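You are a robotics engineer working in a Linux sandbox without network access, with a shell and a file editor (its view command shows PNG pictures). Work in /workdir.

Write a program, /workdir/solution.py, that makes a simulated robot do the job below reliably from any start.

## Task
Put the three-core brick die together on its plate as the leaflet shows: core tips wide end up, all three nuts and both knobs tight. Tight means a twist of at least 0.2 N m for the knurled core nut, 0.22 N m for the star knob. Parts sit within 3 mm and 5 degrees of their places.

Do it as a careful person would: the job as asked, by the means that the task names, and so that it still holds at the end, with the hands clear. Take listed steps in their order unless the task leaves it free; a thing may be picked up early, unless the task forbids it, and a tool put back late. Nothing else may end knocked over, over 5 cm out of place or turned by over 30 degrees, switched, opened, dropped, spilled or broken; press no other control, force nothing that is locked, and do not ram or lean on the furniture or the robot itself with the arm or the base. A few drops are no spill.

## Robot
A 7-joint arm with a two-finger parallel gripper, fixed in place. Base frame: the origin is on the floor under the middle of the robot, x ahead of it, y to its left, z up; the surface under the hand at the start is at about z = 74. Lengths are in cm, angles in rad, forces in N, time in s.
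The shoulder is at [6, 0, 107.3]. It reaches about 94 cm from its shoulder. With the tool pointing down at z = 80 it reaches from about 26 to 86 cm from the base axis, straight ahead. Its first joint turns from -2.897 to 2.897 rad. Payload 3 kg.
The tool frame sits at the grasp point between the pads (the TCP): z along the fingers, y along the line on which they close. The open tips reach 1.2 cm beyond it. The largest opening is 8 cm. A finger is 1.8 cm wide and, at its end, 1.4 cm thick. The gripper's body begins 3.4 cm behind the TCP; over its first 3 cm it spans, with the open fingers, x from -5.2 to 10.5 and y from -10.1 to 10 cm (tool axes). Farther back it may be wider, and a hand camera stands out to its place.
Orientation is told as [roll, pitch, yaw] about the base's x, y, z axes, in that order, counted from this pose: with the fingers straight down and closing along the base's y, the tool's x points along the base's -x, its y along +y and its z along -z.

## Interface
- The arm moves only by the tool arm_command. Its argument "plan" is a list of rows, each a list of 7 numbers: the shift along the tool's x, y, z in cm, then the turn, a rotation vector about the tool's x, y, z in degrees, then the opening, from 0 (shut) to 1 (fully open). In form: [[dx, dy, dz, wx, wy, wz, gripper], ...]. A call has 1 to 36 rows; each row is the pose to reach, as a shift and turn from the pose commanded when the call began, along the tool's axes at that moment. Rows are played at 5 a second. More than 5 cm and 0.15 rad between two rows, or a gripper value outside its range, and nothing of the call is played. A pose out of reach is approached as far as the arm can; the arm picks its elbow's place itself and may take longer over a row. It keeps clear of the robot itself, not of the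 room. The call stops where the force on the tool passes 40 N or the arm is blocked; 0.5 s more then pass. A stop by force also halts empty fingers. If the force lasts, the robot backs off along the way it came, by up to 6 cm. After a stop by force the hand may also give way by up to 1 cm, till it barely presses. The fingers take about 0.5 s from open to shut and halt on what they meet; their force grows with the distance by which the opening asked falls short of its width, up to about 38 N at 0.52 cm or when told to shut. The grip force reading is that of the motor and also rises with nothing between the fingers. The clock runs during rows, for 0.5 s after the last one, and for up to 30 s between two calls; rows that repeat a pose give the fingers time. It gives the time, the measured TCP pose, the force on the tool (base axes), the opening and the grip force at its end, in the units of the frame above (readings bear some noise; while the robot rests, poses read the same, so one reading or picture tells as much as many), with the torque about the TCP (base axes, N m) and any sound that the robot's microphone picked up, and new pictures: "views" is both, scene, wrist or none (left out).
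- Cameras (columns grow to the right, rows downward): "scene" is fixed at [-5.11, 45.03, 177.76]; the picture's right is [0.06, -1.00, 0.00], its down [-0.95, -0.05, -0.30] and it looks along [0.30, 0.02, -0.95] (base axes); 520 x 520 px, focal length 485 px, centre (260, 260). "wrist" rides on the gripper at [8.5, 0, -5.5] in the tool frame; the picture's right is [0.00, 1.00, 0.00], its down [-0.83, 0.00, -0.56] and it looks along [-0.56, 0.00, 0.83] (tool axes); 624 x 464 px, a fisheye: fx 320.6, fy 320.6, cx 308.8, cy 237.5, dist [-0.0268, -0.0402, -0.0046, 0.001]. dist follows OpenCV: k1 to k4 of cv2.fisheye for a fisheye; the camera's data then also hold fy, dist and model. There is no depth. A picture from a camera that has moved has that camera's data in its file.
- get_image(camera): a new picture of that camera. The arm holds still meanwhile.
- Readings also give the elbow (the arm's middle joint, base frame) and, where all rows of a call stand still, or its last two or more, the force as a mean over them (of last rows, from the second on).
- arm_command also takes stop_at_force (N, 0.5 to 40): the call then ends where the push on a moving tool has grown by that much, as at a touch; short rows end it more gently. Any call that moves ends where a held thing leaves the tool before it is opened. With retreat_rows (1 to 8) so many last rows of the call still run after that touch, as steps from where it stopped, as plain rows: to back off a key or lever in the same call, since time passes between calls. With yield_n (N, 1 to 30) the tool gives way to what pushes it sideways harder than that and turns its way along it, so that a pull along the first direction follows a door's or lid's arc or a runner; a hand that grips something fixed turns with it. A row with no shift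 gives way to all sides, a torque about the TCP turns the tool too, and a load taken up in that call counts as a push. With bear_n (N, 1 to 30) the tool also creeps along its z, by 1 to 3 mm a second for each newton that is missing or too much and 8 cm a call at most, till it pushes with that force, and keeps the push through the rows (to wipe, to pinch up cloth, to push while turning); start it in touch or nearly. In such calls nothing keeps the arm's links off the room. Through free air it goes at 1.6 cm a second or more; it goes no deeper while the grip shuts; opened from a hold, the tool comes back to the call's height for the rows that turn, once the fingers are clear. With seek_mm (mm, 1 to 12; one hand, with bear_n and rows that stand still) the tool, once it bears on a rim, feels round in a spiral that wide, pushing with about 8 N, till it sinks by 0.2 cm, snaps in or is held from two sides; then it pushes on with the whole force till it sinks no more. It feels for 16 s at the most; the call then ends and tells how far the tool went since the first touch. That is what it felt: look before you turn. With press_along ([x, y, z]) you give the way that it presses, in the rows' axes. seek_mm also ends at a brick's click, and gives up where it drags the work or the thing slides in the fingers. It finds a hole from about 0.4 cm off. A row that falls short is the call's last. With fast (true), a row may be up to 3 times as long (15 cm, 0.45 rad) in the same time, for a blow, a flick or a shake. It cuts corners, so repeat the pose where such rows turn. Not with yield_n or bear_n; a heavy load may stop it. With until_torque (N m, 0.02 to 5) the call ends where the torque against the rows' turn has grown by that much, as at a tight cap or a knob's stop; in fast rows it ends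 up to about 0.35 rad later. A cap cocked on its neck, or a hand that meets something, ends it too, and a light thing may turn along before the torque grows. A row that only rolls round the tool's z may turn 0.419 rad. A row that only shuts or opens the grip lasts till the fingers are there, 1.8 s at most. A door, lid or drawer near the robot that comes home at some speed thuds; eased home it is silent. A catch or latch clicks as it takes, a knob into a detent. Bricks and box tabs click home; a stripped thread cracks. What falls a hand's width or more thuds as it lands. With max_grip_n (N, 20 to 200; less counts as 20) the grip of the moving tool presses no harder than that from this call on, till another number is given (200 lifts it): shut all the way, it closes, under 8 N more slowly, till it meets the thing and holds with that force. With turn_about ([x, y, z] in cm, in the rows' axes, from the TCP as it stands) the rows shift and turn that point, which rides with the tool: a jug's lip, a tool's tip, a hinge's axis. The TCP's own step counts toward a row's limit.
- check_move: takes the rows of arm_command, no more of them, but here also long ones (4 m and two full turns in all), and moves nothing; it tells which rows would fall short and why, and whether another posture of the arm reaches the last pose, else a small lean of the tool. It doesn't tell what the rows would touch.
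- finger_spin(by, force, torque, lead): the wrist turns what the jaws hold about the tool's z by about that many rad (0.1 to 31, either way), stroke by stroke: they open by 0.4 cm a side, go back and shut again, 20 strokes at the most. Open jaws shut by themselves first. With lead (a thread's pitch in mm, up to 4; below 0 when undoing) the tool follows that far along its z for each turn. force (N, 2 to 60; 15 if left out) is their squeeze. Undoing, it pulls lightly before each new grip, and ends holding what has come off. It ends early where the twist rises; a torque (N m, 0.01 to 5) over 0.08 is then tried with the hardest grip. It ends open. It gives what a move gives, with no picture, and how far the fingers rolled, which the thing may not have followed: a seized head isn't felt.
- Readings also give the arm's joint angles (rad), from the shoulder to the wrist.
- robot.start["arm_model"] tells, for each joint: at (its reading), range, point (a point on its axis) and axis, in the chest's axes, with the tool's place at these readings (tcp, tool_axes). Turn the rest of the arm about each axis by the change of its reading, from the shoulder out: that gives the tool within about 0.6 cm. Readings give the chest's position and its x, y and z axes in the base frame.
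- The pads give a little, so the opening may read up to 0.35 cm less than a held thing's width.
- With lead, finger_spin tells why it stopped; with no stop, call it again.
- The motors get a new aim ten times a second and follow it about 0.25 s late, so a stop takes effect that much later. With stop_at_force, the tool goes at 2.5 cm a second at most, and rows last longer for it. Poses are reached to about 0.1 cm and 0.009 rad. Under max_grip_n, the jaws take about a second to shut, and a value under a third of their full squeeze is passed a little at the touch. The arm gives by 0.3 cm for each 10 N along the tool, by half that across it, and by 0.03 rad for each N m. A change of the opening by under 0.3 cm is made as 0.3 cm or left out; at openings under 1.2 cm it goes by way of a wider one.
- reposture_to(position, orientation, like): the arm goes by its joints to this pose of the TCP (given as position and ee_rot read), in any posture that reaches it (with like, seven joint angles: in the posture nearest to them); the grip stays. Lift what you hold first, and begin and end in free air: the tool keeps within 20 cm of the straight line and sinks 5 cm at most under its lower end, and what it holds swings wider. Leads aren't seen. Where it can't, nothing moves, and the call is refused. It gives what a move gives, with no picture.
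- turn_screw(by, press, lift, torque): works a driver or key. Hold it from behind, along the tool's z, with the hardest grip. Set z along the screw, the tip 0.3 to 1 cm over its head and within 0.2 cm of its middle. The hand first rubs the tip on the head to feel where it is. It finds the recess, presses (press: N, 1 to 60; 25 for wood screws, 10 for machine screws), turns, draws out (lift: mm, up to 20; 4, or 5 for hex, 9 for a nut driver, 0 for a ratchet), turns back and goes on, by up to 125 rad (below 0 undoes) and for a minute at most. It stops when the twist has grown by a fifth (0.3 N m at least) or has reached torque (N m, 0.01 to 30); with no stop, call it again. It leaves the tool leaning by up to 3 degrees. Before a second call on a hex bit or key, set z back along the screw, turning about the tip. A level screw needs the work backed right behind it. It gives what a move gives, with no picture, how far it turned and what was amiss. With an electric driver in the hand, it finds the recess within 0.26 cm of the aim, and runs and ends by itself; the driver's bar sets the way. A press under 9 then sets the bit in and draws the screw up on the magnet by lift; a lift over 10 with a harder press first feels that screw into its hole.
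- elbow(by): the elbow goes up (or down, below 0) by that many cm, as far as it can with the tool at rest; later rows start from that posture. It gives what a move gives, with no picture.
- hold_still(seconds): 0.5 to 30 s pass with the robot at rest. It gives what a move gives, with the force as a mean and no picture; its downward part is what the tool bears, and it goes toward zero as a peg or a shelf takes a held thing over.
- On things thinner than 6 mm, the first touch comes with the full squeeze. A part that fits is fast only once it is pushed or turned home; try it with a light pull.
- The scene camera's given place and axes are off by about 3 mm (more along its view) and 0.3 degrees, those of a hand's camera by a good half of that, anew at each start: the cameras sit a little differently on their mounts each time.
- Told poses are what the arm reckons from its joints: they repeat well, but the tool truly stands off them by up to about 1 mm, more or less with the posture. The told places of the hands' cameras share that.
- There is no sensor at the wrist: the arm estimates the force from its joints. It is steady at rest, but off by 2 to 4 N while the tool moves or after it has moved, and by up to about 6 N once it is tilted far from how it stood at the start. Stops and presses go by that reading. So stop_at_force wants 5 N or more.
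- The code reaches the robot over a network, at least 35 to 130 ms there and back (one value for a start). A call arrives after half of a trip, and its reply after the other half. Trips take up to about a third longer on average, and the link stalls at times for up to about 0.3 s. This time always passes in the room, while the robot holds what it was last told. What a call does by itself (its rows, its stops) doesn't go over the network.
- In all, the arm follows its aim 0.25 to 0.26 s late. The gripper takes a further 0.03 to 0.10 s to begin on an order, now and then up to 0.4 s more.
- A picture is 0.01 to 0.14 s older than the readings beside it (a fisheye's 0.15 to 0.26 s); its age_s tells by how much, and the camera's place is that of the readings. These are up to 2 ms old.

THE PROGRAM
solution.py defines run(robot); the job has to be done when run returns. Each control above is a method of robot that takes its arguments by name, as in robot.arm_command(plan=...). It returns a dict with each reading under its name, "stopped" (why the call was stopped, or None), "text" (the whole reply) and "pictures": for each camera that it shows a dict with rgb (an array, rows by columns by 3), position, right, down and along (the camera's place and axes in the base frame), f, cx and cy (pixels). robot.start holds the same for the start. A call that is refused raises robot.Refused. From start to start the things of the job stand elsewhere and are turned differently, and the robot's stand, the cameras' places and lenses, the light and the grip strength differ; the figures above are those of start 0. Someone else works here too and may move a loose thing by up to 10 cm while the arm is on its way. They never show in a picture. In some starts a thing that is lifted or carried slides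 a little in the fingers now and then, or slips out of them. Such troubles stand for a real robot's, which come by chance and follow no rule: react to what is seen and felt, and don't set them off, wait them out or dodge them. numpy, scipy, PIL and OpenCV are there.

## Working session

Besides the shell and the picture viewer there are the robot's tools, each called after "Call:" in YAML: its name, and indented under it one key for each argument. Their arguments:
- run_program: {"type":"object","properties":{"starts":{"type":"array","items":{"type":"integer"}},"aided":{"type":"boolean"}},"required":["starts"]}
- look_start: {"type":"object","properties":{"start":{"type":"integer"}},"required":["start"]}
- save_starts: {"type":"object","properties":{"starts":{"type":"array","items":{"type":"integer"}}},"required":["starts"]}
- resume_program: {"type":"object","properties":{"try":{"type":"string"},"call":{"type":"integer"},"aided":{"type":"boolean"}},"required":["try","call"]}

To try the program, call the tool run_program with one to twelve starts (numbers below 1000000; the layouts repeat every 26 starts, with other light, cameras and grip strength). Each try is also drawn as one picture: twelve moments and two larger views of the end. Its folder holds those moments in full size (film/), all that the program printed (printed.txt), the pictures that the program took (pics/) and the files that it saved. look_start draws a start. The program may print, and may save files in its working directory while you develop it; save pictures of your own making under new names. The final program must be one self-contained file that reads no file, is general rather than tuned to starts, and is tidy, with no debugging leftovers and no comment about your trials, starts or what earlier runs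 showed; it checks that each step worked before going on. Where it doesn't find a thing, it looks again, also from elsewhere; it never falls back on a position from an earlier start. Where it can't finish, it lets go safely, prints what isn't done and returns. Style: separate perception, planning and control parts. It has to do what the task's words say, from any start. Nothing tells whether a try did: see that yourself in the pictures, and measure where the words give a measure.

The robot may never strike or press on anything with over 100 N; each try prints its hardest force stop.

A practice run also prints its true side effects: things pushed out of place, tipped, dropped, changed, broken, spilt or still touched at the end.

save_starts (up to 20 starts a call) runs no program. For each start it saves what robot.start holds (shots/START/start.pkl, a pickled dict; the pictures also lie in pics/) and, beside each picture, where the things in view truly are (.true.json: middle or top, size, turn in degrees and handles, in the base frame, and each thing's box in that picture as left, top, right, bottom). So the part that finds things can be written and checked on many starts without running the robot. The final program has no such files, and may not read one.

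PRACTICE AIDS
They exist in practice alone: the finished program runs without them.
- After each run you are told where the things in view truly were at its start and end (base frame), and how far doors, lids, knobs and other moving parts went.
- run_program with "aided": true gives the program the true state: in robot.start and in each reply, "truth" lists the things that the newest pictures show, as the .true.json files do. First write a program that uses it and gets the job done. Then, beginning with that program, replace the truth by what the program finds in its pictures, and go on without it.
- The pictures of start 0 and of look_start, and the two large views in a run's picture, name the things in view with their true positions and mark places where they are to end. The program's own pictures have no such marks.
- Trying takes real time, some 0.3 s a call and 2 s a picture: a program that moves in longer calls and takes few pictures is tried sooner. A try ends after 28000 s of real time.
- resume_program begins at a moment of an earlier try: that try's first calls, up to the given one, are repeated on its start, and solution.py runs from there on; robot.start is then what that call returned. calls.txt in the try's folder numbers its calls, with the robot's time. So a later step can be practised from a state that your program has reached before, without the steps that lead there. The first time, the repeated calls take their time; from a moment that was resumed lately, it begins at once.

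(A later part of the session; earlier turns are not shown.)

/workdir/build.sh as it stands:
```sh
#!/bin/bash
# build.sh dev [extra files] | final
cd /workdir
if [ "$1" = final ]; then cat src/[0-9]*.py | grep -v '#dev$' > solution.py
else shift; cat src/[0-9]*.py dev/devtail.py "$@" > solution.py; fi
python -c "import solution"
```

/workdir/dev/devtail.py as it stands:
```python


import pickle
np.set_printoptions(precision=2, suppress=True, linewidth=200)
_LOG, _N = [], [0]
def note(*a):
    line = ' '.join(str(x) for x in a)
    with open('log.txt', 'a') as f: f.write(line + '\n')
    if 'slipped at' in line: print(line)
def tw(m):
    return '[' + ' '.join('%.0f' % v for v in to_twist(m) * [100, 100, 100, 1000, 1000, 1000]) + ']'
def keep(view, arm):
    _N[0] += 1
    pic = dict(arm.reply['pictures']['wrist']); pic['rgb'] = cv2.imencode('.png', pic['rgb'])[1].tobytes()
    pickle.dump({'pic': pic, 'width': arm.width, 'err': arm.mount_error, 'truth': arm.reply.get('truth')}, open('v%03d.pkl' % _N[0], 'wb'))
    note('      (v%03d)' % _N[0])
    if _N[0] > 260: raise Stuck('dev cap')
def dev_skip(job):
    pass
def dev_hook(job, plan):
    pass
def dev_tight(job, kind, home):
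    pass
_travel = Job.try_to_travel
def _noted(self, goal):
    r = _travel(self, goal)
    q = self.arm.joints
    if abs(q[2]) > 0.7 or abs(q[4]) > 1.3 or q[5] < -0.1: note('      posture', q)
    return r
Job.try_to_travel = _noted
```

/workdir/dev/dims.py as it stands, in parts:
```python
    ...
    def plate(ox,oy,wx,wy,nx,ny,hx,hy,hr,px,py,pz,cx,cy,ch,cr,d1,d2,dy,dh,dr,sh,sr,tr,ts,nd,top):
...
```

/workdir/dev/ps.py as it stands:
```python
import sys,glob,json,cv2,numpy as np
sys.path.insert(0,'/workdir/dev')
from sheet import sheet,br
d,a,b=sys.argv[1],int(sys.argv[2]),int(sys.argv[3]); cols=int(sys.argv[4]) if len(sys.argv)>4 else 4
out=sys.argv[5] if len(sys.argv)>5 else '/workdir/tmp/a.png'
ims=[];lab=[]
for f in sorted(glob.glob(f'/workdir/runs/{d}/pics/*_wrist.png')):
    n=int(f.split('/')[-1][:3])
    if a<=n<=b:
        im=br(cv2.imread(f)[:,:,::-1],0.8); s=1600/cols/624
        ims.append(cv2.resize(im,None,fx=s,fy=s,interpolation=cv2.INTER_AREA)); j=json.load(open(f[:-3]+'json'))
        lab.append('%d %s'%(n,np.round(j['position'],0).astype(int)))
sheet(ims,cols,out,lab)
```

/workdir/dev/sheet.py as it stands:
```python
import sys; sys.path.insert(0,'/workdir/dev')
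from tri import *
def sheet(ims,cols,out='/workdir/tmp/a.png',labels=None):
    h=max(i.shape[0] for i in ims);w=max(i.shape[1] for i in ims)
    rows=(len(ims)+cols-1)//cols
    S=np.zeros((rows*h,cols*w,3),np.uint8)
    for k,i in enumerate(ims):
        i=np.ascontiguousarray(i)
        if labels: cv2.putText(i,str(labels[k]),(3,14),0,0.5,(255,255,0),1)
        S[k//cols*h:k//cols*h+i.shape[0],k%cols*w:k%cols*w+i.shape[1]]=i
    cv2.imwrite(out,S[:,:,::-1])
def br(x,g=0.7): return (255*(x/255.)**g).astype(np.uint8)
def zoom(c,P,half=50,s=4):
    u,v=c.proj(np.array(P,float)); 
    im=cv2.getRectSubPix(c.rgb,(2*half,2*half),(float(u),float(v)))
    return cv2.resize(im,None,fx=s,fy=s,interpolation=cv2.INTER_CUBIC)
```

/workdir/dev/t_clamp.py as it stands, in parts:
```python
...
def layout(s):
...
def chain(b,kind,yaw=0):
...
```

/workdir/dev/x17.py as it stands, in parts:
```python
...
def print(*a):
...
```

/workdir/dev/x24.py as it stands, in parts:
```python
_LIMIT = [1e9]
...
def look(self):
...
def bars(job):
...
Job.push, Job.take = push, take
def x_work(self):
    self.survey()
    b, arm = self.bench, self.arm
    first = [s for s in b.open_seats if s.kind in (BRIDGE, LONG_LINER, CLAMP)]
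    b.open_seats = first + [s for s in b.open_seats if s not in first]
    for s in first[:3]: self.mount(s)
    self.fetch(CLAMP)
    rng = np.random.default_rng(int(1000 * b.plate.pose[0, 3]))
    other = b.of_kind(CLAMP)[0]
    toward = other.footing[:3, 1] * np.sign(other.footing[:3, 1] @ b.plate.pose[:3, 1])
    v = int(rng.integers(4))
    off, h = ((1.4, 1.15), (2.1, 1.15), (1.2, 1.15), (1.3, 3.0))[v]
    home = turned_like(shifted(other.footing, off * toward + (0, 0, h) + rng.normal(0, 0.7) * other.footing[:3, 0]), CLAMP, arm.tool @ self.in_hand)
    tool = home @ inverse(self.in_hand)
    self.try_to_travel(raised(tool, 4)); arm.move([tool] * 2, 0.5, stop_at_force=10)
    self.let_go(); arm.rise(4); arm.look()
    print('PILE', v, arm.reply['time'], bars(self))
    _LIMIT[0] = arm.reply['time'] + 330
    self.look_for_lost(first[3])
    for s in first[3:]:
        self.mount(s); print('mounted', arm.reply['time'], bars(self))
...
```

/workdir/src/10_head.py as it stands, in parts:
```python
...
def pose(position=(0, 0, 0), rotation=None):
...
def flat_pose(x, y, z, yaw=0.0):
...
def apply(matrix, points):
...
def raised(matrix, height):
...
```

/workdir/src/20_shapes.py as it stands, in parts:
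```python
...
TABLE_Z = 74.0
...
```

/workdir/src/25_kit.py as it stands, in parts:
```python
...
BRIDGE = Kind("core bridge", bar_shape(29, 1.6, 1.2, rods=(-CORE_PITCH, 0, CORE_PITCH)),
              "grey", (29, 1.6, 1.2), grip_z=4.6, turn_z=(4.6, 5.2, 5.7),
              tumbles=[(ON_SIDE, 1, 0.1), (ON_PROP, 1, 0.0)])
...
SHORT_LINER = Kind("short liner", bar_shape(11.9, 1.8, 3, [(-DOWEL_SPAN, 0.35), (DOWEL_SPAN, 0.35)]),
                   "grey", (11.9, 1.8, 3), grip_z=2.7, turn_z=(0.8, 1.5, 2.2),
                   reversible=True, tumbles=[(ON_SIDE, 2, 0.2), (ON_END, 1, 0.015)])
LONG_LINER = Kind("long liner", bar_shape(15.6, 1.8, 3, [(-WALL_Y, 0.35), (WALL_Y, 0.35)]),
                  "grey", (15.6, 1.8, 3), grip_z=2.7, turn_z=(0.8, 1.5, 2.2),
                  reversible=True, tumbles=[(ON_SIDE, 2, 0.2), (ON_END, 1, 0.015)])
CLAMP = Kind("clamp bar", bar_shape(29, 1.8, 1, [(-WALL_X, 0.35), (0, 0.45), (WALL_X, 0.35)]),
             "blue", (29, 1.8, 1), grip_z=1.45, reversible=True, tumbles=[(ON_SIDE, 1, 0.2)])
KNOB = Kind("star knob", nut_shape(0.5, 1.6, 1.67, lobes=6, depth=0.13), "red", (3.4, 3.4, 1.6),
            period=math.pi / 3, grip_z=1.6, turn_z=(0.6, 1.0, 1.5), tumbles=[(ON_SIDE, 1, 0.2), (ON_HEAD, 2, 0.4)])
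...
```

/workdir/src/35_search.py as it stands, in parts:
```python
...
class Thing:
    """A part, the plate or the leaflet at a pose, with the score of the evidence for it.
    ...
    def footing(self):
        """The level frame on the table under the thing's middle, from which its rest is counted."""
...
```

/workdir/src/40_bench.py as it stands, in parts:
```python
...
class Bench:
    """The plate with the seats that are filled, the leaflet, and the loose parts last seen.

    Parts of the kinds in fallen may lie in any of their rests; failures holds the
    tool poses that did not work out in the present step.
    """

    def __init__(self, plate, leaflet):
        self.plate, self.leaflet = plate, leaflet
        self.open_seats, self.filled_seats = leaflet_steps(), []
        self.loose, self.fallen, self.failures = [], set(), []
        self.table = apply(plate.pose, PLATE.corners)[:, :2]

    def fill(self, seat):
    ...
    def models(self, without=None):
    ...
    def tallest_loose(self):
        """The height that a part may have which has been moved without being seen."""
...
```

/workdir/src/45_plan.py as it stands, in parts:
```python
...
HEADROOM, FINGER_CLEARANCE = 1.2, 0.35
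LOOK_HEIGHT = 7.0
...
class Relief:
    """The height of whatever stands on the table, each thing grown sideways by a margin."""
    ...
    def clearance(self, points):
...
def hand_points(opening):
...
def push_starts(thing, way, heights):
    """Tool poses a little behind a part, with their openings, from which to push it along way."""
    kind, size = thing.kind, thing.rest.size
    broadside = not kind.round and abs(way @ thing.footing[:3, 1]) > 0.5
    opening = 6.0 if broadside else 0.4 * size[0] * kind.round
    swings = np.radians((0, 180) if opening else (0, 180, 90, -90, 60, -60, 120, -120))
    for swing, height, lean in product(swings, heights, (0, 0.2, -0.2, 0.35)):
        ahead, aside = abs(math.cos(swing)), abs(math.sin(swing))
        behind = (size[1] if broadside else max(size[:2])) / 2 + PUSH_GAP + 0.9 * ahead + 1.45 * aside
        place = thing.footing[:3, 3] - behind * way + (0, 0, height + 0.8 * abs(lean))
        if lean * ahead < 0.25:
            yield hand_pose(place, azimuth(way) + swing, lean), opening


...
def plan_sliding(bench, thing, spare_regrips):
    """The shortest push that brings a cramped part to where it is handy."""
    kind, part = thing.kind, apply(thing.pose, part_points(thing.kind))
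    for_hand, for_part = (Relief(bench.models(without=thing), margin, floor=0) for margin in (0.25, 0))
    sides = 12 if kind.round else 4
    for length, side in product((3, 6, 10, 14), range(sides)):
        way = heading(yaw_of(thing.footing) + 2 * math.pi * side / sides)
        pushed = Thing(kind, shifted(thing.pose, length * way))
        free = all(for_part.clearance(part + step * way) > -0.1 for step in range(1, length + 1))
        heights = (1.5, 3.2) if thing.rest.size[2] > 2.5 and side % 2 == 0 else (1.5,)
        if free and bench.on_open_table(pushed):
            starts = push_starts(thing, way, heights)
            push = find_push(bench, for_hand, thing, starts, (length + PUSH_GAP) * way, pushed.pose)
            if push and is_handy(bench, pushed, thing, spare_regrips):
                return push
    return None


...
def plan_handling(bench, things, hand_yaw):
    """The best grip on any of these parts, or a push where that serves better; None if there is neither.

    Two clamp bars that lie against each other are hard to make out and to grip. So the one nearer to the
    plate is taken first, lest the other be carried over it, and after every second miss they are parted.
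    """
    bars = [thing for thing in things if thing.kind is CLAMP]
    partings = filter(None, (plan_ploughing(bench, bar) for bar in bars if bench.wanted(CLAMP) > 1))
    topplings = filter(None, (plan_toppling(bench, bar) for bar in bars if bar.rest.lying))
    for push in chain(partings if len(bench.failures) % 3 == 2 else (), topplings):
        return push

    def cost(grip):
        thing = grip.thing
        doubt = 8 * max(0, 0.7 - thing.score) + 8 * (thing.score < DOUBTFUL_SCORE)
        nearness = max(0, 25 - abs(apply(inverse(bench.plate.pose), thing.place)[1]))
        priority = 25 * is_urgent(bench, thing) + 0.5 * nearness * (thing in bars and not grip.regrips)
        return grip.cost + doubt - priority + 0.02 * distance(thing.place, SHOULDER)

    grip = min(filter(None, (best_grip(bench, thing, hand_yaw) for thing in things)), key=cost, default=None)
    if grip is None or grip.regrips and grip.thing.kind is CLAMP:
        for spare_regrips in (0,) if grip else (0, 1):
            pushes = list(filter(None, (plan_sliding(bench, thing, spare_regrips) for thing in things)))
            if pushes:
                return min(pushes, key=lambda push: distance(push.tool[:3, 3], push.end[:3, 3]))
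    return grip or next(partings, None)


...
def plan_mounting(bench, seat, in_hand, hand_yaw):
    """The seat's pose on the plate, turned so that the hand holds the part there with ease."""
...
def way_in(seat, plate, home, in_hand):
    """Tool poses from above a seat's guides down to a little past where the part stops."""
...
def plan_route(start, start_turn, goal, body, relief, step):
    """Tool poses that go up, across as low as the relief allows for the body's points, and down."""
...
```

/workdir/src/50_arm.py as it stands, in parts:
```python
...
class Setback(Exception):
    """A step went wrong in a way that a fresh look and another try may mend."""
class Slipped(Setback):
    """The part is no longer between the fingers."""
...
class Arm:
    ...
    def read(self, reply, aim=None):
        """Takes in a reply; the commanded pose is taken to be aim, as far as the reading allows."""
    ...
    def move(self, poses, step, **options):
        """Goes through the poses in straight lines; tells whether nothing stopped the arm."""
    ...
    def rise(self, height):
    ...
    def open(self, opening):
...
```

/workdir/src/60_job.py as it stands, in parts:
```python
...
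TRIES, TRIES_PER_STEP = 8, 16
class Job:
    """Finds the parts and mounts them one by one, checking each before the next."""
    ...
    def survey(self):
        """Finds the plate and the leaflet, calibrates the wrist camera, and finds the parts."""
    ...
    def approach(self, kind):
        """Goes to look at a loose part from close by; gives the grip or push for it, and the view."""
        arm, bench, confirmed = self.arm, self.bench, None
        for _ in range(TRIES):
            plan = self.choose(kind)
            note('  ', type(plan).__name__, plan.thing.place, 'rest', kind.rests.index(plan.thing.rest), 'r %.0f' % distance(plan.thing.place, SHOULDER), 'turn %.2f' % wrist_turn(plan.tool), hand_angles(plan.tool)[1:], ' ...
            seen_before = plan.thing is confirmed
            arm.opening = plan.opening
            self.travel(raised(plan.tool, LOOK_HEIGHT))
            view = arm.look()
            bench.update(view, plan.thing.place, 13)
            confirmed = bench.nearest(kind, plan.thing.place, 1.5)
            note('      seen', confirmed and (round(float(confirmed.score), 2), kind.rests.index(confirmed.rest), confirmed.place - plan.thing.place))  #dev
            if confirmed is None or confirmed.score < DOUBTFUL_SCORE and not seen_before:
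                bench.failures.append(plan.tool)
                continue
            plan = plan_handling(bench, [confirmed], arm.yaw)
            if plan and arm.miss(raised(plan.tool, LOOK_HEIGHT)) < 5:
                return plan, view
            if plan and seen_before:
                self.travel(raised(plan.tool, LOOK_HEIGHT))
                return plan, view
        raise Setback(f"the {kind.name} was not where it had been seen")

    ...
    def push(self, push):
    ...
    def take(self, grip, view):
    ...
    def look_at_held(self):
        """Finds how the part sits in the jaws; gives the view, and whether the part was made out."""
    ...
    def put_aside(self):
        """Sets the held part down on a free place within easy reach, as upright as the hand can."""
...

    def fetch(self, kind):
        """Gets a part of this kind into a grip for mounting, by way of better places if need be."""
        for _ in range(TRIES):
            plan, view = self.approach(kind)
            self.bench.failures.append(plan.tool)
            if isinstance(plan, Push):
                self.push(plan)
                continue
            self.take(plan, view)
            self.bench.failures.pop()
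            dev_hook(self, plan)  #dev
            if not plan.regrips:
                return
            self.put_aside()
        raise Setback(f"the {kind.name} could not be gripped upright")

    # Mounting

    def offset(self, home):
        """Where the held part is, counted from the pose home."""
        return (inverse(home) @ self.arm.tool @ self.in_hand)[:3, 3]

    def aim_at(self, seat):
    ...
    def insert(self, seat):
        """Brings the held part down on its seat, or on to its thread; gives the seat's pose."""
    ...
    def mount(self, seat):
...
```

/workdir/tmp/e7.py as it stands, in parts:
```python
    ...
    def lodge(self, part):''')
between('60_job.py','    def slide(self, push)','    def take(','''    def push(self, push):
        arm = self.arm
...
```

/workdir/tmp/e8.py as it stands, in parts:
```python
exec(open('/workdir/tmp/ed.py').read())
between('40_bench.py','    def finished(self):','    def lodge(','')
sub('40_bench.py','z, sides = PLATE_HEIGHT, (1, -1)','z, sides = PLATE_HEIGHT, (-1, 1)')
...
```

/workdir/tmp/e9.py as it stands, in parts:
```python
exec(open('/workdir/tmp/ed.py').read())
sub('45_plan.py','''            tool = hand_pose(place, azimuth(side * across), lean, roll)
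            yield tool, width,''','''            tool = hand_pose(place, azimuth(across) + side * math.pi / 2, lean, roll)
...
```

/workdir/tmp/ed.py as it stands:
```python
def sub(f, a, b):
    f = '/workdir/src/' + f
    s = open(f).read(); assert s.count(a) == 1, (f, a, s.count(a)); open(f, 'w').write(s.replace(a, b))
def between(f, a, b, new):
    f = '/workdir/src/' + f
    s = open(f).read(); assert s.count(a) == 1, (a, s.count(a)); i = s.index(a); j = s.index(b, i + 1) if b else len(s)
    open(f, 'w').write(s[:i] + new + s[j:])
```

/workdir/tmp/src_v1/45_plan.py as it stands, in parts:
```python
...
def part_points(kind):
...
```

```bash
cd /workdir; cat dev/t_clamp.py; cat dev/base.py | head -40; for s in 5 6 13 17; do echo == $s; grep -n -B3 -A2 "passed 40\|40 N\|over 40" runs/043_start$s/log.txt | cut -c1-200 | head -14; done; grep -n "stopped" runs/043_start{5,6,13,17}/log.txt | cut -c1-220
```

```text
import sys,time; sys.path.insert(0,'/workdir/dev')
from dbg import *
def layout(s):
    f=f'/workdir/tmp/plate{s}.pkl'
    if not os.path.exists(f):
        z=pickle.load(open(f'/workdir/shots/{s}/start.pkl','rb')); sc=View(z['pictures']['scene'])
        p=detect(sc,[PLATE],sc.on_level(sc.centre,TABLE_Z),35)[0]
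        behind=p.pose[:3,1]@heading(bearing(p.place))>0
        pickle.dump(p.footing@flat_pose(0,0,0,0 if behind else math.pi),open(f,'wb'))
    P=pickle.load(open(f,'rb')); T={}
    for f in glob.glob(f'/workdir/shots/{s}/pics/*.true.json'):
        for t in json.load(open(f))['things']: T[t['name'],tuple(t['centre'])]=t
    K={k.name:k for k in PARTS}
    th=[Thing(K[NM.get(t['name'],t['name'])],flat_pose(*t['centre'][:2],74,math.radians(t['yaw'])),1.0) for t in T.values() if NM.get(t['name'],t['name']) in K]
    b=Bench(Thing(PLATE,P),Thing(LEAFLET,P@flat_pose(0,21,0))); b.table=cv2.convexHull(np.array(apply(P,[(x,y,0) for x in(-50,50) for y in(-32,25)])[:,:2],np.float32))[:,0]
    return b,th
def chain(b,kind,yaw=0):
    out=''
    for step in range(6):
        g=plan_handling(b,b.of_kind(kind),yaw)
        if g is None: return out+' NONE',False
        th=g.thing; yaw=hand_angles(g.tool)[0]
        if isinstance(g,Push):
            d=g.end[:3,3]-g.tool[:3,3]; th.pose=g.outcome; out+=' PUSH%.0f(l%.2f r%.0f)'%(np.linalg.norm(d),hand_angles(g.tool)[1],distance(g.tool[:3,3],SHOULDER)); continue
        b.loose.remove(th); out+=' G%d(r%.0f)'%(g.regrips,distance(g.tool[:3,3],SHOULDER))
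        if not g.regrips: return out,True
        r=plan_putting_down(b,kind,settle_in_jaws(kind,inverse(g.tool)@th.pose),g.tool)
        if r is None: return out+' NOSPOT',False
        b.loose.append(r[1])
    return out+' LOOP',False
if __name__=='__main__':
  rng=np.random.default_rng(0)
  for s in map(int,sys.argv[2:]):
    for rep in range(int(sys.argv[1])):
        try: b,th=layout(s)
        except IndexError: print(s,'no plate'); break
        b.loose=[t for t in th if t.kind in (CLAMP,KNOB)]
        for seat in list(b.open_seats):
            if seat.kind not in (CLAMP,KNOB): b.fill(seat)
        if not b.of_kind(CLAMP): break
        if rep:
            c=min(b.of_kind(CLAMP),key=lambda t:distance(t.place,SHOULDER)); p0=c.pose
            for _ in range(200):
                c.pose=shifted(p0,rng.uniform(2,10)*heading(rng.uniform(0,6.3)))@flat_pose(0,0,0,rng.normal(0,0.15))
                if Relief(b.models(without=c),0.5).clearance(apply(c.pose,part_points(CLAMP)))>-0.05 and distance(c.place,SHOULDER)<30 and b.on_open_table(c): break
        t=time.time(); out=f'{s} '+str([round(distance(c.place,SHOULDER),1) for c in b.of_kind(CLAMP)])
        while b.of_kind(CLAMP):
            o,ok=chain(b,CLAMP); out+=' |'+o
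            if not ok: break
            b.fill(b.open_seats[0])
        print(out,'%.0fs'%(time.time()-t),flush=True)
import math, pickle, time
import numpy as np, cv2
from scipy.spatial.transform import Rotation as Rot

R0 = np.diag([-1.0, 1.0, -1.0])
def rot_from_rpy(rpy): return Rot.from_euler('xyz', rpy).as_matrix() @ R0
def rpy_from_rot(R): return Rot.from_matrix(R @ R0.T).as_euler('xyz')
def down(yaw, pitch=0.0):
    return Rot.from_euler('xyz', [0, pitch, yaw]).as_matrix() @ R0

class Arm:
    def __init__(s, robot):
        s.r = robot; s.last = robot.start; s.grip = 1.0; s.n = 0
        s.p = np.array(s.last['position'], float); s.R = rot_from_rpy(s.last['ee_rot'])
    def rows(s, p, R, step=3.0, turn=0.13, g=None):
        d = s.R.T @ (np.asarray(p, float) - s.p)
        w = Rot.from_matrix(s.R.T @ R).as_rotvec()
        n = max(1, int(math.ceil(max(np.linalg.norm(d) / step, np.linalg.norm(w) / turn))))
        g = s.grip if g is None else g
        return [list(d * k / n) + list(np.degrees(w) * k / n) + [g] for k in range(1, n + 1)]
    def move(s, p, R=None, g=None, step=3.0, views=None, hold=0, **kw):
        R = s.R if R is None else R
        rows = s.rows(p, R, step, g=g)
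        if len(rows) + hold > 36:
            half = Rot.from_rotvec(Rot.from_matrix(s.R.T @ R).as_rotvec() / 2).as_matrix()
            s.move((s.p + np.asarray(p)) / 2, s.R @ half, g, step, **kw)
            return s.move(p, R, g, step, views, hold, **kw)
        rows += [rows[-1]] * hold
        if g is not None: s.grip = g
        if views: kw['views'] = views
        s.last = s.r.arm_command(plan=[[float(v) for v in r] for r in rows], **kw)
        if s.last['stopped']:
            s.sync()
        else:
            s.p = np.asarray(p, float); s.R = R
        return s.last
    def sync(s):
        s.p = np.array(s.last['position'], float); s.R = rot_from_rpy(s.last['ee_rot'])
    def snap(s, name, cam='wrist'):
        r = s.r.get_image(camera=cam)
== 5
58-      (v023)
59-      at part 0.99 0.99 [-2 -1 0 -0 -0 0]
60-      width 1.8 1.8
61:      stopped: row 8: the force on the tool passed its limit at 40 N (the readi [26.61, 40.05, 77.53] [-0.3, 0.7, -4.4] 1.8
62-      (v024)
63-   slipped at 190.7 [26.59 40.03 81.57] plate frame [  0.48 -16.55   7.57]
== 6
63-      (v026)
64-      at part 1.00 1.00 [-1 -0 2 -0 -0 -0]
65-      width 1.8 1.8
66:      stopped: row 8: the force on the tool passed its limit at 40 N (the readi [26.72, 32.89, 77.5] [-1.7, 0.8, -6.1] 1.8
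67-      (v027)
68-   slipped at 221.1 [26.78 32.86 81.49] plate frame [  0.75 -16.54   7.51]
== 13
59-      (v023)
60-      at part 1.00 1.00 [-2 1 3 0 0 -1]
61-      width 1.8 1.8
62:      stopped: row 8: the force on the tool passed its limit at 40 N (the readi [20.49, 39.78, 77.75] [-1.0, -0.1, -4.1] 1.8
63-      (v024)
64-   slipped at 192.1 [20.51 39.69 81.68] plate frame [  1.44 -16.14   7.68]
== 17
79-      posture [-0.803, 0.106, 1.002, 2.838, -0.353, 0.264, -1.841]
80-      (v030)
81-      seen (0.69, 0, array([0., 0., 0.]))
82:      stopped: row 10: the force on the tool passed its limit at 40 N (the read [40.35, 10.2, 76.19] [0.9, 1.2, 1.8] 3.96
83-SETBACK the fingers did not get down to the clamp bar
84-      (v031)
runs/043_start5/log.txt:61:      stopped: row 8: the force on the tool passed its limit at 40 N (the readi [26.61, 40.05, 77.53] [-0.3, 0.7, -4.4] 1.8
runs/043_start6/log.txt:66:      stopped: row 8: the force on the tool passed its limit at 40 N (the readi [26.72, 32.89, 77.5] [-1.7, 0.8, -6.1] 1.8
runs/043_start13/log.txt:62:      stopped: row 8: the force on the tool passed its limit at 40 N (the readi [20.49, 39.78, 77.75] [-1.0, -0.1, -4.1] 1.8
runs/043_start17/log.txt:82:      stopped: row 10: the force on the tool passed its limit at 40 N (the read [40.35, 10.2, 76.19] [0.9, 1.2, 1.8] 3.96
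runs/043_start17/log.txt:100:      stopped: row 10: the force on the tool changed by as much as was asked; t [39.1, 10.06, 75.63] [-1.2, 1.3, 2.1] 3.96
```

```bash
cd /workdir; grep -n "" runs/043_start15/log.txt | sed -n '/Grip.*regrips 1/,$p' | cut -c1-190 | head -40; python dev/ps.py 043_start15 84 104 4 tmp/a.png
```

```text
71:   Grip [13.04 39.62 74.54] rest 0 r 40 turn 0.79 [-0.15  0.  ] open 2.8 regrips 1 cost 15.5
72:      posture [0.641, 0.262, 0.721, 2.667, -0.291, 0.195, -0.642]
73:      (v028)
74:      seen (1.1, 0, array([-0.01, -0.08, -0.01]))
75:      (v029)
76:      at part 0.98 0.96 [-1 -0 2 -0 0 0]
77:      width 1.79 1.8
78:   aside [14.96 49.52 74.5 ] rest 0 turn 0.79 [-0.14  0.  ] Landing(lean=np.float64(-0.14), height=np.float64(1.5405992621024518), regrips=np.int64(0), cost=np.float64(0.16898320026116032
79:      (v030)
80:      in hand clamp bar firm 0.04 [-0 -0 0 -0 0 -0]
81:      SLID 0.04>0.75 [13 2 13 1 -140 4]
82:      SLID 0.75>0.99 [16 2 6 -4 -156 6]
83:   aside [14.98 49.38 74.5 ] rest 0 turn 0.79 [ 0.01 -0.  ] Landing(lean=np.float64(0.01), height=np.float64(1.604094405796702), regrips=np.int64(0), cost=np.float64(0.047705238515684284)
84:      put -0.00
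85:   Push [14.98 49.38 74.5 ] rest 0 r 50 turn 0.64 [0. 0.] open 3.2 regrips 0 cost 0.0
86:      (v031)
87:      seen (1.0, 0, array([0., 0., 0.]))
88:   Grip [14.91 49.39 74.5 ] rest 0 r 50 turn 0.84 [0. 0.] open 4.0 regrips 0 cost 1.1
89:      (v032)
90:      seen (1.09, 0, array([ 0.06,  0.01, -0.  ]))
91:      (v033)
92:      at part 0.99 1.00 [-2 -0 5 -0 0 0]
93:      width 1.79 1.8
94:      (v034)
95:      in hand clamp bar firm 1.00 [-0 1 0 -0 -0 2]
96:      plate 0.77 474 [-8 -7 -0 2 -1 -4]
97:      down 0.04 [1.8, 0.6, 0.5] [-0.01 -0.02  0.04]
98:      (v035)
99:      plate 0.57 793 [-1 0 -2 1 -0 1]
100:      sits 0.93 120 [-0 -3 11 0 0 -3]
101:   Grip [23.04 33.54 74.5 ] rest 0 r 38 turn 1.17 [0. 0.] open 4.0 regrips 0 cost 1.2
102:      (v036)
103:      seen None
104:      (v037)
105:  survey (np.float64(-2.351708405918952), np.float64(-18.62900084377344)) [0, 3, 3, 3, 2, 0, 1, 2]
106:      posture [0.176, -0.593, 0.831, 2.651, 0.712, 1.096, 0.918]
107:      (v038)
108:  survey (np.float64(-2.370338996878318), np.float64(-18.59500211742168)) [0, 3, 3, 3, 2, 0, 1, 2]
109:      posture [0.295, -0.428, 0.761, 2.557, 0.367, 1.14, 0.005]
110:      (v039)
```

View /workdir/tmp/a.png

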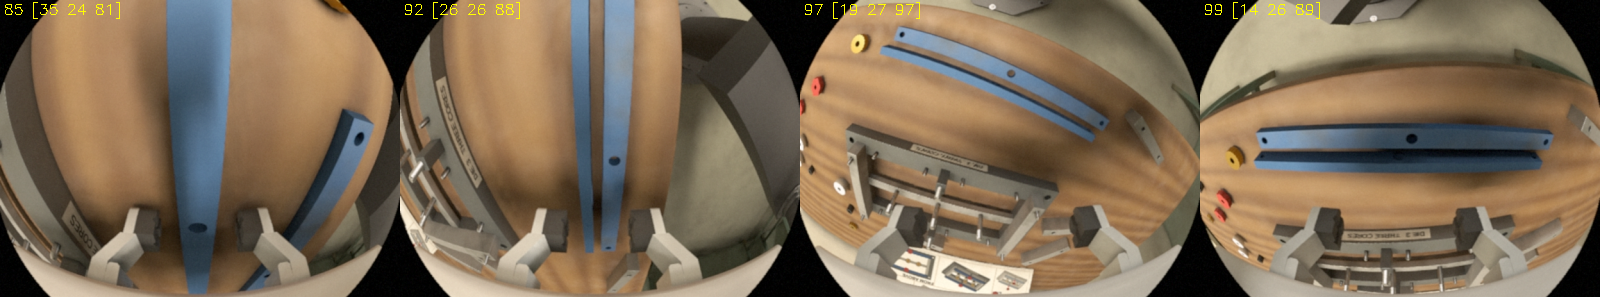

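```bash
cd /workdir; python - <<'E'
exec(open('/workdir/tmp/ed.py').read())
sub('45_plan.py','''    for push in chain(partings if len(bench.failures) % 3 == 2 else (), topplings):''','''    for push in chain(partings if bench.misses >= 2 else (), topplings):''')
sub('45_plan.py','''plate is taken first, lest the other be carried over it, and after every second miss they are parted.''','''plate is taken first, lest the other be carried over it, and after two misses they are parted.''')
sub('40_bench.py','''    tool poses that did not work out in the present step.
''','''    tool poses that did not work out in the present step, and misses counts the
    tries at a part since one was last taken or pushed.
''')
sub('40_bench.py','''        self.loose, self.fallen, self.failures = [], set(), []
''','''        self.loose, self.fallen, self.failures, self.misses = [], set(), [], 0
''')
sub('60_job.py','''                bench.failures.append(plan.tool)
                continue
            plan = plan_handling(bench, [confirmed], arm.yaw)''','''                bench.failures.append(plan.tool)
                bench.misses += 1
                continue
            plan = plan_handling(bench, [confirmed], arm.yaw)''')
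between('60_job.py','    def fetch(self, kind):','        raise Setback(f"the {kind.name} could not be gripped upright")','''    def fetch(self, kind):
        """Gets a part of this kind into a grip for mounting, by way of better places if need be."""
        bench = self.bench
        for _ in range(TRIES):
            plan, view = self.approach(kind)
            bench.failures.append(plan.tool)
            if isinstance(plan, Push):
                bench.misses = 0
                self.push(plan)
                continue
            bench.misses += 1
            self.take(plan, view)
            bench.failures.pop()
            bench.misses = 0
            dev_hook(self, plan)  #dev
            if not plan.regrips:
                return
            if kind is CLAMP:
                self.arm.rise(LOOK_HEIGHT)
                self.look_at_held()
            self.put_aside()
''')
E
./build.sh dev; cat dev/dbg.py | head -20; ls tmp/plate*.pkl | head -30
cat > dev/t_front.py <<'E'
import sys,time; sys.path.insert(0,'/workdir/dev')
from t_clamp import *
rng=np.random.default_rng(int(sys.argv[1])); bad=n=0
for s in map(int,sys.argv[3:]):
    for rep in range(int(sys.argv[2])):
        b,th=layout(s)
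        b.loose=[t for t in th if t.kind is KNOB]
        for seat in list(b.open_seats):
            if seat.kind not in (CLAMP,KNOB): b.fill(seat)
        if rep%2: b.fill(b.open_seats[0])
        while True:
            x,y,a=rng.uniform(-12,12),rng.uniform(-17,-10),rng.normal(0,0.12)
            c=Thing(CLAMP,b.plate.pose@flat_pose(x,y,0,a),1.0)
            if Relief(b.models(),0.1).clearance(apply(c.pose,part_points(CLAMP)))>-0.1: break
        b.loose.append(c); t=time.time()
        o,ok=chain(b,CLAMP); bad+=not ok; n+=1
        print(s,rep%2,'%.1f %.1f %.2f'%(x,y,a),o,'%.0fs'%(time.time()-t),flush=True)
print('bad',bad,n)
E
(timeout 200 python dev/t_front.py 0 8 0 5 13 > tmp/f1.txt 2>&1 & timeout 200 python dev/t_front.py 1 8 14 15 17 > tmp/f2.txt 2>&1; wait); cat tmp/f1.txt tmp/f2.txt
```

```text
import sys,glob,pickle,json,os
sys.path.insert(0,'/workdir/dev')
from sheet import sheet, br
_src=''.join(open(f).read() for f in sorted(glob.glob('/workdir/src/[0-9]*.py')))
exec(compile(_src,'sol','exec'),globals())
np.set_printoptions(precision=3,suppress=True,linewidth=170)
def ld(f,err=None):
    z=pickle.load(open(f,'rb')); return View(z['reply']['pictures']['wrist'],z['last']['gripper_width'],err)
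def overlay(view,matches,s=2,box=None,g=0.7):
    im=cv2.resize(br(view.rgb,g),None,fx=s,fy=s,interpolation=cv2.INTER_CUBIC)
    for e in matches:
        if e.view is not view: continue
        for k,p in enumerate(e.pixels):
            ok=e.offsets is None or (abs(e.offsets[k])<1 and e.strength[k]>0.5)
            q=np.round(((p+.5)*s-.5)*16).astype(int)
            cv2.circle(im,tuple(int(v) for v in q),16,(0,255,0) if ok else (255,0,255),-1,cv2.LINE_AA,4)
    if box is not None:
        x0,y0,x1,y1=[int(max(0,v)*s) for v in box]; im=im[y0:y1,x0:x1]
    return im
def crop(view,matches,P,half=60,s=3,g=0.7):
tmp/plate0.pkl
tmp/plate1.pkl
tmp/plate10.pkl
tmp/plate11.pkl
tmp/plate12.pkl
tmp/plate13.pkl
tmp/plate14.pkl
tmp/plate15.pkl
tmp/plate16.pkl
tmp/plate17.pkl
tmp/plate18.pkl
tmp/plate19.pkl
tmp/plate2.pkl
tmp/plate20.pkl
tmp/plate21.pkl
tmp/plate22.pkl
tmp/plate23.pkl
tmp/plate24.pkl
tmp/plate25.pkl
tmp/plate3.pkl
tmp/plate4.pkl
tmp/plate5.pkl
tmp/plate6.pkl
tmp/plate7.pkl
tmp/plate8.pkl
tmp/plate9.pkl
0 0 3.3 -15.1 0.08  PUSH7(l0.20 r48) G0(r40) 0s
0 1 -11.6 -11.3 0.04  PUSH10(l0.20 r50) G0(r60) 0s
0 0 2.6 -11.9 -0.08  PUSH14(l0.20 r56) G0(r46) 0s
0 1 10.4 -11.3 0.00  PUSH11(l0.20 r52) G0(r48) 0s
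0 0 8.6 -16.8 -0.15  PUSH4(l0.00 r45) G0(r40) 0s
0 1 -7.8 -11.0 -0.04  PUSH15(l0.20 r48) G0(r61) 0s
0 0 -4.8 -14.0 -0.02  PUSH7(l0.20 r51) G0(r44) 0s
0 1 -9.0 -12.3 0.04  PUSH10(l0.20 r48) G0(r57) 0s
5 0 2.8 -14.3 -0.09  PUSH6(l0.00 r49) G0(r41) 0s
5 1 11.5 -12.2 0.03  PUSH10(l-0.20 r50) G0(r48) 0s
5 0 4.5 -14.3 -0.02  PUSH7(l0.20 r48) G0(r40) 0s
5 1 5.3 -13.3 0.04  PUSH7(l0.20 r49) G0(r41) 0s
5 0 -3.4 -13.0 0.18  NONE 0s
5 1 2.3 -14.6 0.03  PUSH6(l0.20 r49) G0(r40) 0s
5 0 9.4 -15.4 0.24  PUSH3(l0.00 r47) G0(r41) 0s
5 1 -10.0 -11.2 0.04  PUSH10(l0.20 r50) G0(r59) 0s
13 0 -3.9 -15.9 0.05  PUSH4(l0.00 r47) G0(r42) 0s
13 1 7.1 -15.4 -0.08  PUSH3(l0.20 r43) G0(r38) 0s
13 0 -2.3 -15.6 0.21  PUSH4(l0.00 r47) G0(r42) 0s
13 1 1.9 -14.9 -0.03  PUSH6(l0.20 r45) G0(r38) 0s
13 0 -9.5 -12.6 0.08  PUSH10(l0.20 r45) G0(r56) 0s
13 1 6.2 -13.5 0.02  PUSH6(l0.20 r45) G0(r37) 0s
13 0 6.9 -14.1 -0.13  PUSH6(l0.20 r45) G0(r37) 0s
13 1 -11.6 -11.0 -0.05  PUSH10(l0.20 r45) G0(r60) 0s
bad 1 24
14 0 10.8 -14.8 0.05  PUSH6(l0.00 r41) G0(r33) 0s
14 1 7.9 -14.1 0.04  PUSH6(l0.20 r43) G0(r35) 0s
14 0 -11.3 -11.7 0.07  PUSH10(l0.20 r45) G0(r58) 0s
14 1 -4.1 -11.5 -0.06  PUSH10(l0.20 r41) PUSH7(l0.20 r45) G0(r58) 1s
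14 0 -1.1 -16.1 -0.04  PUSH3(l0.20 r44) G0(r40) 0s
14 1 -7.1 -15.2 0.00  PUSH7(l0.20 r48) G0(r42) 0s
14 0 -5.3 -13.6 0.12  PUSH7(l0.20 r49) G0(r41) 0s
14 1 11.1 -11.9 -0.02  PUSH11(l0.20 r49) G0(r41) 0s
15 0 -5.4 -15.9 0.03  PUSH4(l0.00 r43) G0(r38) 0s
15 1 -9.2 -12.6 -0.05  PUSH10(l0.20 r41) G0(r51) 0s
15 0 0.7 -13.8 0.02  PUSH7(l0.20 r44) G0(r36) 0s
15 1 -5.8 -11.1 -0.01  PUSH15(l0.20 r43) G0(r52) 0s
15 0 0.3 -11.7 -0.06  PUSH15(l0.20 r51) PUSH4(l0.20 r44) G0(r42) 1s
15 1 7.7 -12.2 0.04  PUSH14(l-0.20 r45) G0(r45) 0s
15 0 -7.4 -11.4 -0.06  PUSH14(l0.20 r42) G0(r54) 0s
15 1 9.0 -13.7 -0.04  PUSH7(l0.20 r43) G0(r35) 0s
17 0 -11.8 -12.5 -0.12  PUSH11(l0.20 r41) G0(r56) 0s
17 1 8.1 -15.0 -0.06  PUSH6(l0.20 r42) G0(r34) 0s
17 0 -8.4 -13.6 -0.04  PUSH6(l0.20 r49) G0(r42) 0s
17 1 -1.9 -12.9 0.03  PUSH7(l0.20 r47) G0(r39) 0s
17 0 9.3 -12.4 0.09  PUSH10(l0.00 r46) G0(r43) 0s
17 1 6.4 -15.5 -0.14  PUSH3(l0.20 r42) G0(r37) 0s
17 0 -10.5 -11.2 -0.08  PUSH11(l0.20 r43) G0(r56) 0s
17 1 -3.0 -14.8 0.06  PUSH7(l0.20 r45) G0(r38) 0s
bad 0 24
```

```bash
cd /workdir; python - <<'E'
exec(open('/workdir/tmp/ed.py').read())
sub('45_plan.py','''    for swing, height, lean in product(swings, heights, (0, 0.2, -0.2, 0.35)):
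''','''    slides = (0, 2.5, -2.5) if broadside and kind is CLAMP else (0,)
    for slide, swing, height, lean in product(slides, swings, heights, (0, 0.2, -0.2, 0.35)):
''')
sub('45_plan.py','''        place = thing.footing[:3, 3] - behind * way + (0, 0, height + 0.8 * abs(lean))
''','''        place = apply(thing.footing, (slide, 0, height + 0.8 * abs(lean))) - behind * way
''')
sub('45_plan.py','product((3, 6, 10, 14), range(sides))','product((3, 6, 10, 14, 18), range(sides))')
E
sed -i 's/rng.uniform(-12,12),rng.uniform(-17,-10),rng.normal(0,0.12)/rng.uniform(-5,5),rng.uniform(-15,-10),rng.normal(0,0.2)/' dev/t_front.py
(timeout 200 python dev/t_front.py 0 20 0 5 13 > tmp/f1.txt 2>&1 & timeout 200 python dev/t_front.py 1 20 14 15 17 > tmp/f2.txt 2>&1; wait); cat tmp/f1.txt tmp/f2.txt | grep -v "G0(r..) [01]s"
```

```text
5 1 2.0 -10.3 -0.00  NONE 0s
bad 1 60
15 1 -1.9 -12.1 0.11  NONE 0s
15 1 1.9 -12.4 -0.13  NONE 0s
17 1 -4.1 -10.2 0.01  NONE 0s
bad 3 60
```

```bash
cd /workdir; for f in runs/0[1-4]*/log.txt; do d=$(dirname $f); if ! grep -q "X drop\|PILE" $f $d/printed.txt; then awk -v d=$(basename $d) '/^[a-z]+ [a-z]+ \[/{k=$1" "$2} /slipped at/{print d, k, $0}' $f; fi; done | sed 's/ \+/ /g' | cut -c1-140 | sort -k2,3 | head -90
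```

```text
027_start44 clamp bar slipped at 1211.5 [42.73 15.04 78.86] plate frame [ 0.02 -15.93 4.87]
017_start27 core bridge slipped at 72.6 [25.27 42.65 84.98] plate frame [ -2.29 -10.64 10.98]
012_start4 core nut slipped at core nut 564.9 [58.39 24.52 79. ] plate frame [28.87 0.03 5. ]
017_start27 core nut slipped at 376.8 [46.54 32.93 78.97] plate frame [19.61 -2.44 4.97]
017_start27 core nut slipped at 400.4 [53.42 25.37 78.89] plate frame [29.82 -2.91 4.89]
018_start1 core nut slipped at 542.9 [60.78 16.77 79.01] plate frame [41.05 -3.85 5.01]
018_start1 core nut slipped at 756.2 [47.04 55.18 78.95] plate frame [ 4.17 13.59 4.95]
034_start80 core nut slipped at 791.9 [69.48 36.59 78.8 ] plate frame [23.17 11.42 4.81]
012_start1 core sleeve slipped at core sleeve 158.0 [65.41 11.05 79.66] plate frame [48.37 -4.63 5.66]
015_start27 core sleeve slipped at 107.8 [30.58 23.16 79.37] plate frame [ 15.27 -20.65 5.37]
018_start1 core sleeve slipped at 138.3 [56.32 27.89 79.59] plate frame [30.03 0.86 5.59]
019_start1 core sleeve slipped at 140.1 [53.67 30.42 79.61] plate frame [26.37 0.77 5.61]
019_start4 core sleeve slipped at 185.3 [43.79 41.65 84.09] plate frame [ 6.42 1.71 10.09]
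029_start46 core sleeve slipped at 172.2 [79.14 38.79 79.61] plate frame [33.44 24.82 5.6 ]
034_start84 core sleeve slipped at 193.2 [80.68 19.64 79.64] plate frame [48.06 12.41 5.66]
034_start84 core sleeve slipped at 216.8 [78.71 20.77 79.78] plate frame [45.87 11.81 5.8 ]
018_start4 core tip slipped at 207.3 [44.59 28.05 82.33] plate frame [16.65 -7.29 8.33]
019_start1 core tip slipped at 266.8 [61.74 35.98 79.37] plate frame [28.14 10.41 5.37]
035_start107 core tip slipped at 272.0 [52.48 42.01 79.42] plate frame [17.37 -1.86 5.42]
027_start41 long liner slipped at 1081.2 [ 9.86 55.87 80.34] plate frame [-27.5 -12.29 6.34]
027_start41 long liner slipped at 1162.1 [ 7.32 53.47 80.39] plate frame [-27.59 -15.78 6.39]
034_start84 long liner slipped at 1169.7 [22.05 55.86 81.92] plate frame [-18.95 -3.68 7.93]
035_start95 long liner slipped at 1189.3 [44.24 39.18 84.14] plate frame [13.67 0.2 10.14]
018_start1 short liner slipped at 1085.8 [33.99 64.73 83.64] plate frame [-11.81 11.12 9.64]
027_start44 short liner slipped at 960.9 [52.09 38.23 80.6 ] plate frame [-23.19 -6.63 6.61]
029_start46 short liner slipped at 1057.2 [21.38 74.46 80.27] plate frame [-32.56 8.94 6.28]
029_start65 short liner slipped at 1203.0 [17.37 79.81 80.4 ] plate frame [-29.17 10.01 6.42]
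028_start44 slipped at 1211.5 [42.74 15.04 78.83] plate frame [ 0.02 -15.92 4.84]
043_start18 slipped at 147.5 [37.4 44.61 80.18] plate frame [-29.5 -21.4 6.18]
029_start48 star knob slipped at 1489.8 [49.83 49.91 82.39] plate frame [-0.06 6.82 8.41]
```

```bash
cd /workdir; python - <<'E'
s=open('dev/x24.py').read()
i=s.index('def x_work')
s=s[:i]+'''_DROPS, _RNG = [0], [None]
_insert = Job.insert
def insert(self, seat):
    arm, bench, rng = self.arm, self.bench, _RNG[0]
    if seat.kind is CLAMP and _DROPS[0] > 0:
        _DROPS[0] -= 1
        home = bench.plate.pose @ plan_mounting(bench, seat, self.in_hand, arm.yaw)
        goal = raised(way_in(seat, bench.plate.pose, home, self.in_hand)[0], HEADROOM - 0.4)
        body = np.vstack([hand_points(arm.width), apply(self.in_hand, part_points(self.held))])
        route = plan_route(arm.aim, arm.wrist_turn, goal, body, Relief(bench.models(), 1.5, TABLE_Z + bench.tallest_loose() - 0.6), 1.2)
        k = int(rng.integers(3, len(route) - 1))
        arm.move(route[:k], 1.56)
        arm.held_width = None; arm.opening = arm.width + 0.8
        arm.move([arm.aim] + route[k:k + 2] + [route[min(k + 1, len(route) - 1)]] * 2, 1.56)
        arm.look(); print('DROP', k, len(route), arm.reply['time'], bars(self))
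        raise Slipped('dropped for the test')
    return _insert(self, seat)
Job.insert = insert
def x_work(self):
    self.survey()
    b, arm = self.bench, self.arm
    _RNG[0] = np.random.default_rng(int(1000 * b.plate.pose[0, 3]))
    first = [s for s in b.open_seats if s.kind in (BRIDGE, SHORT_LINER, LONG_LINER, CLAMP)]
    b.open_seats = first + [s for s in b.open_seats if s not in first]
    for s in first[:7]: self.mount(s)
    _LIMIT[0] = arm.reply['time'] + 520
    for s, n in zip(first[7:], (2, 1)):
        _DROPS[0] = n
        self.mount(s); print('mounted', arm.reply['time'], bars(self))
Job.work = x_work
'''
open('dev/x25.py','w').write(s)
E
./build.sh dev dev/x25.py
```

```text
(no output)
```

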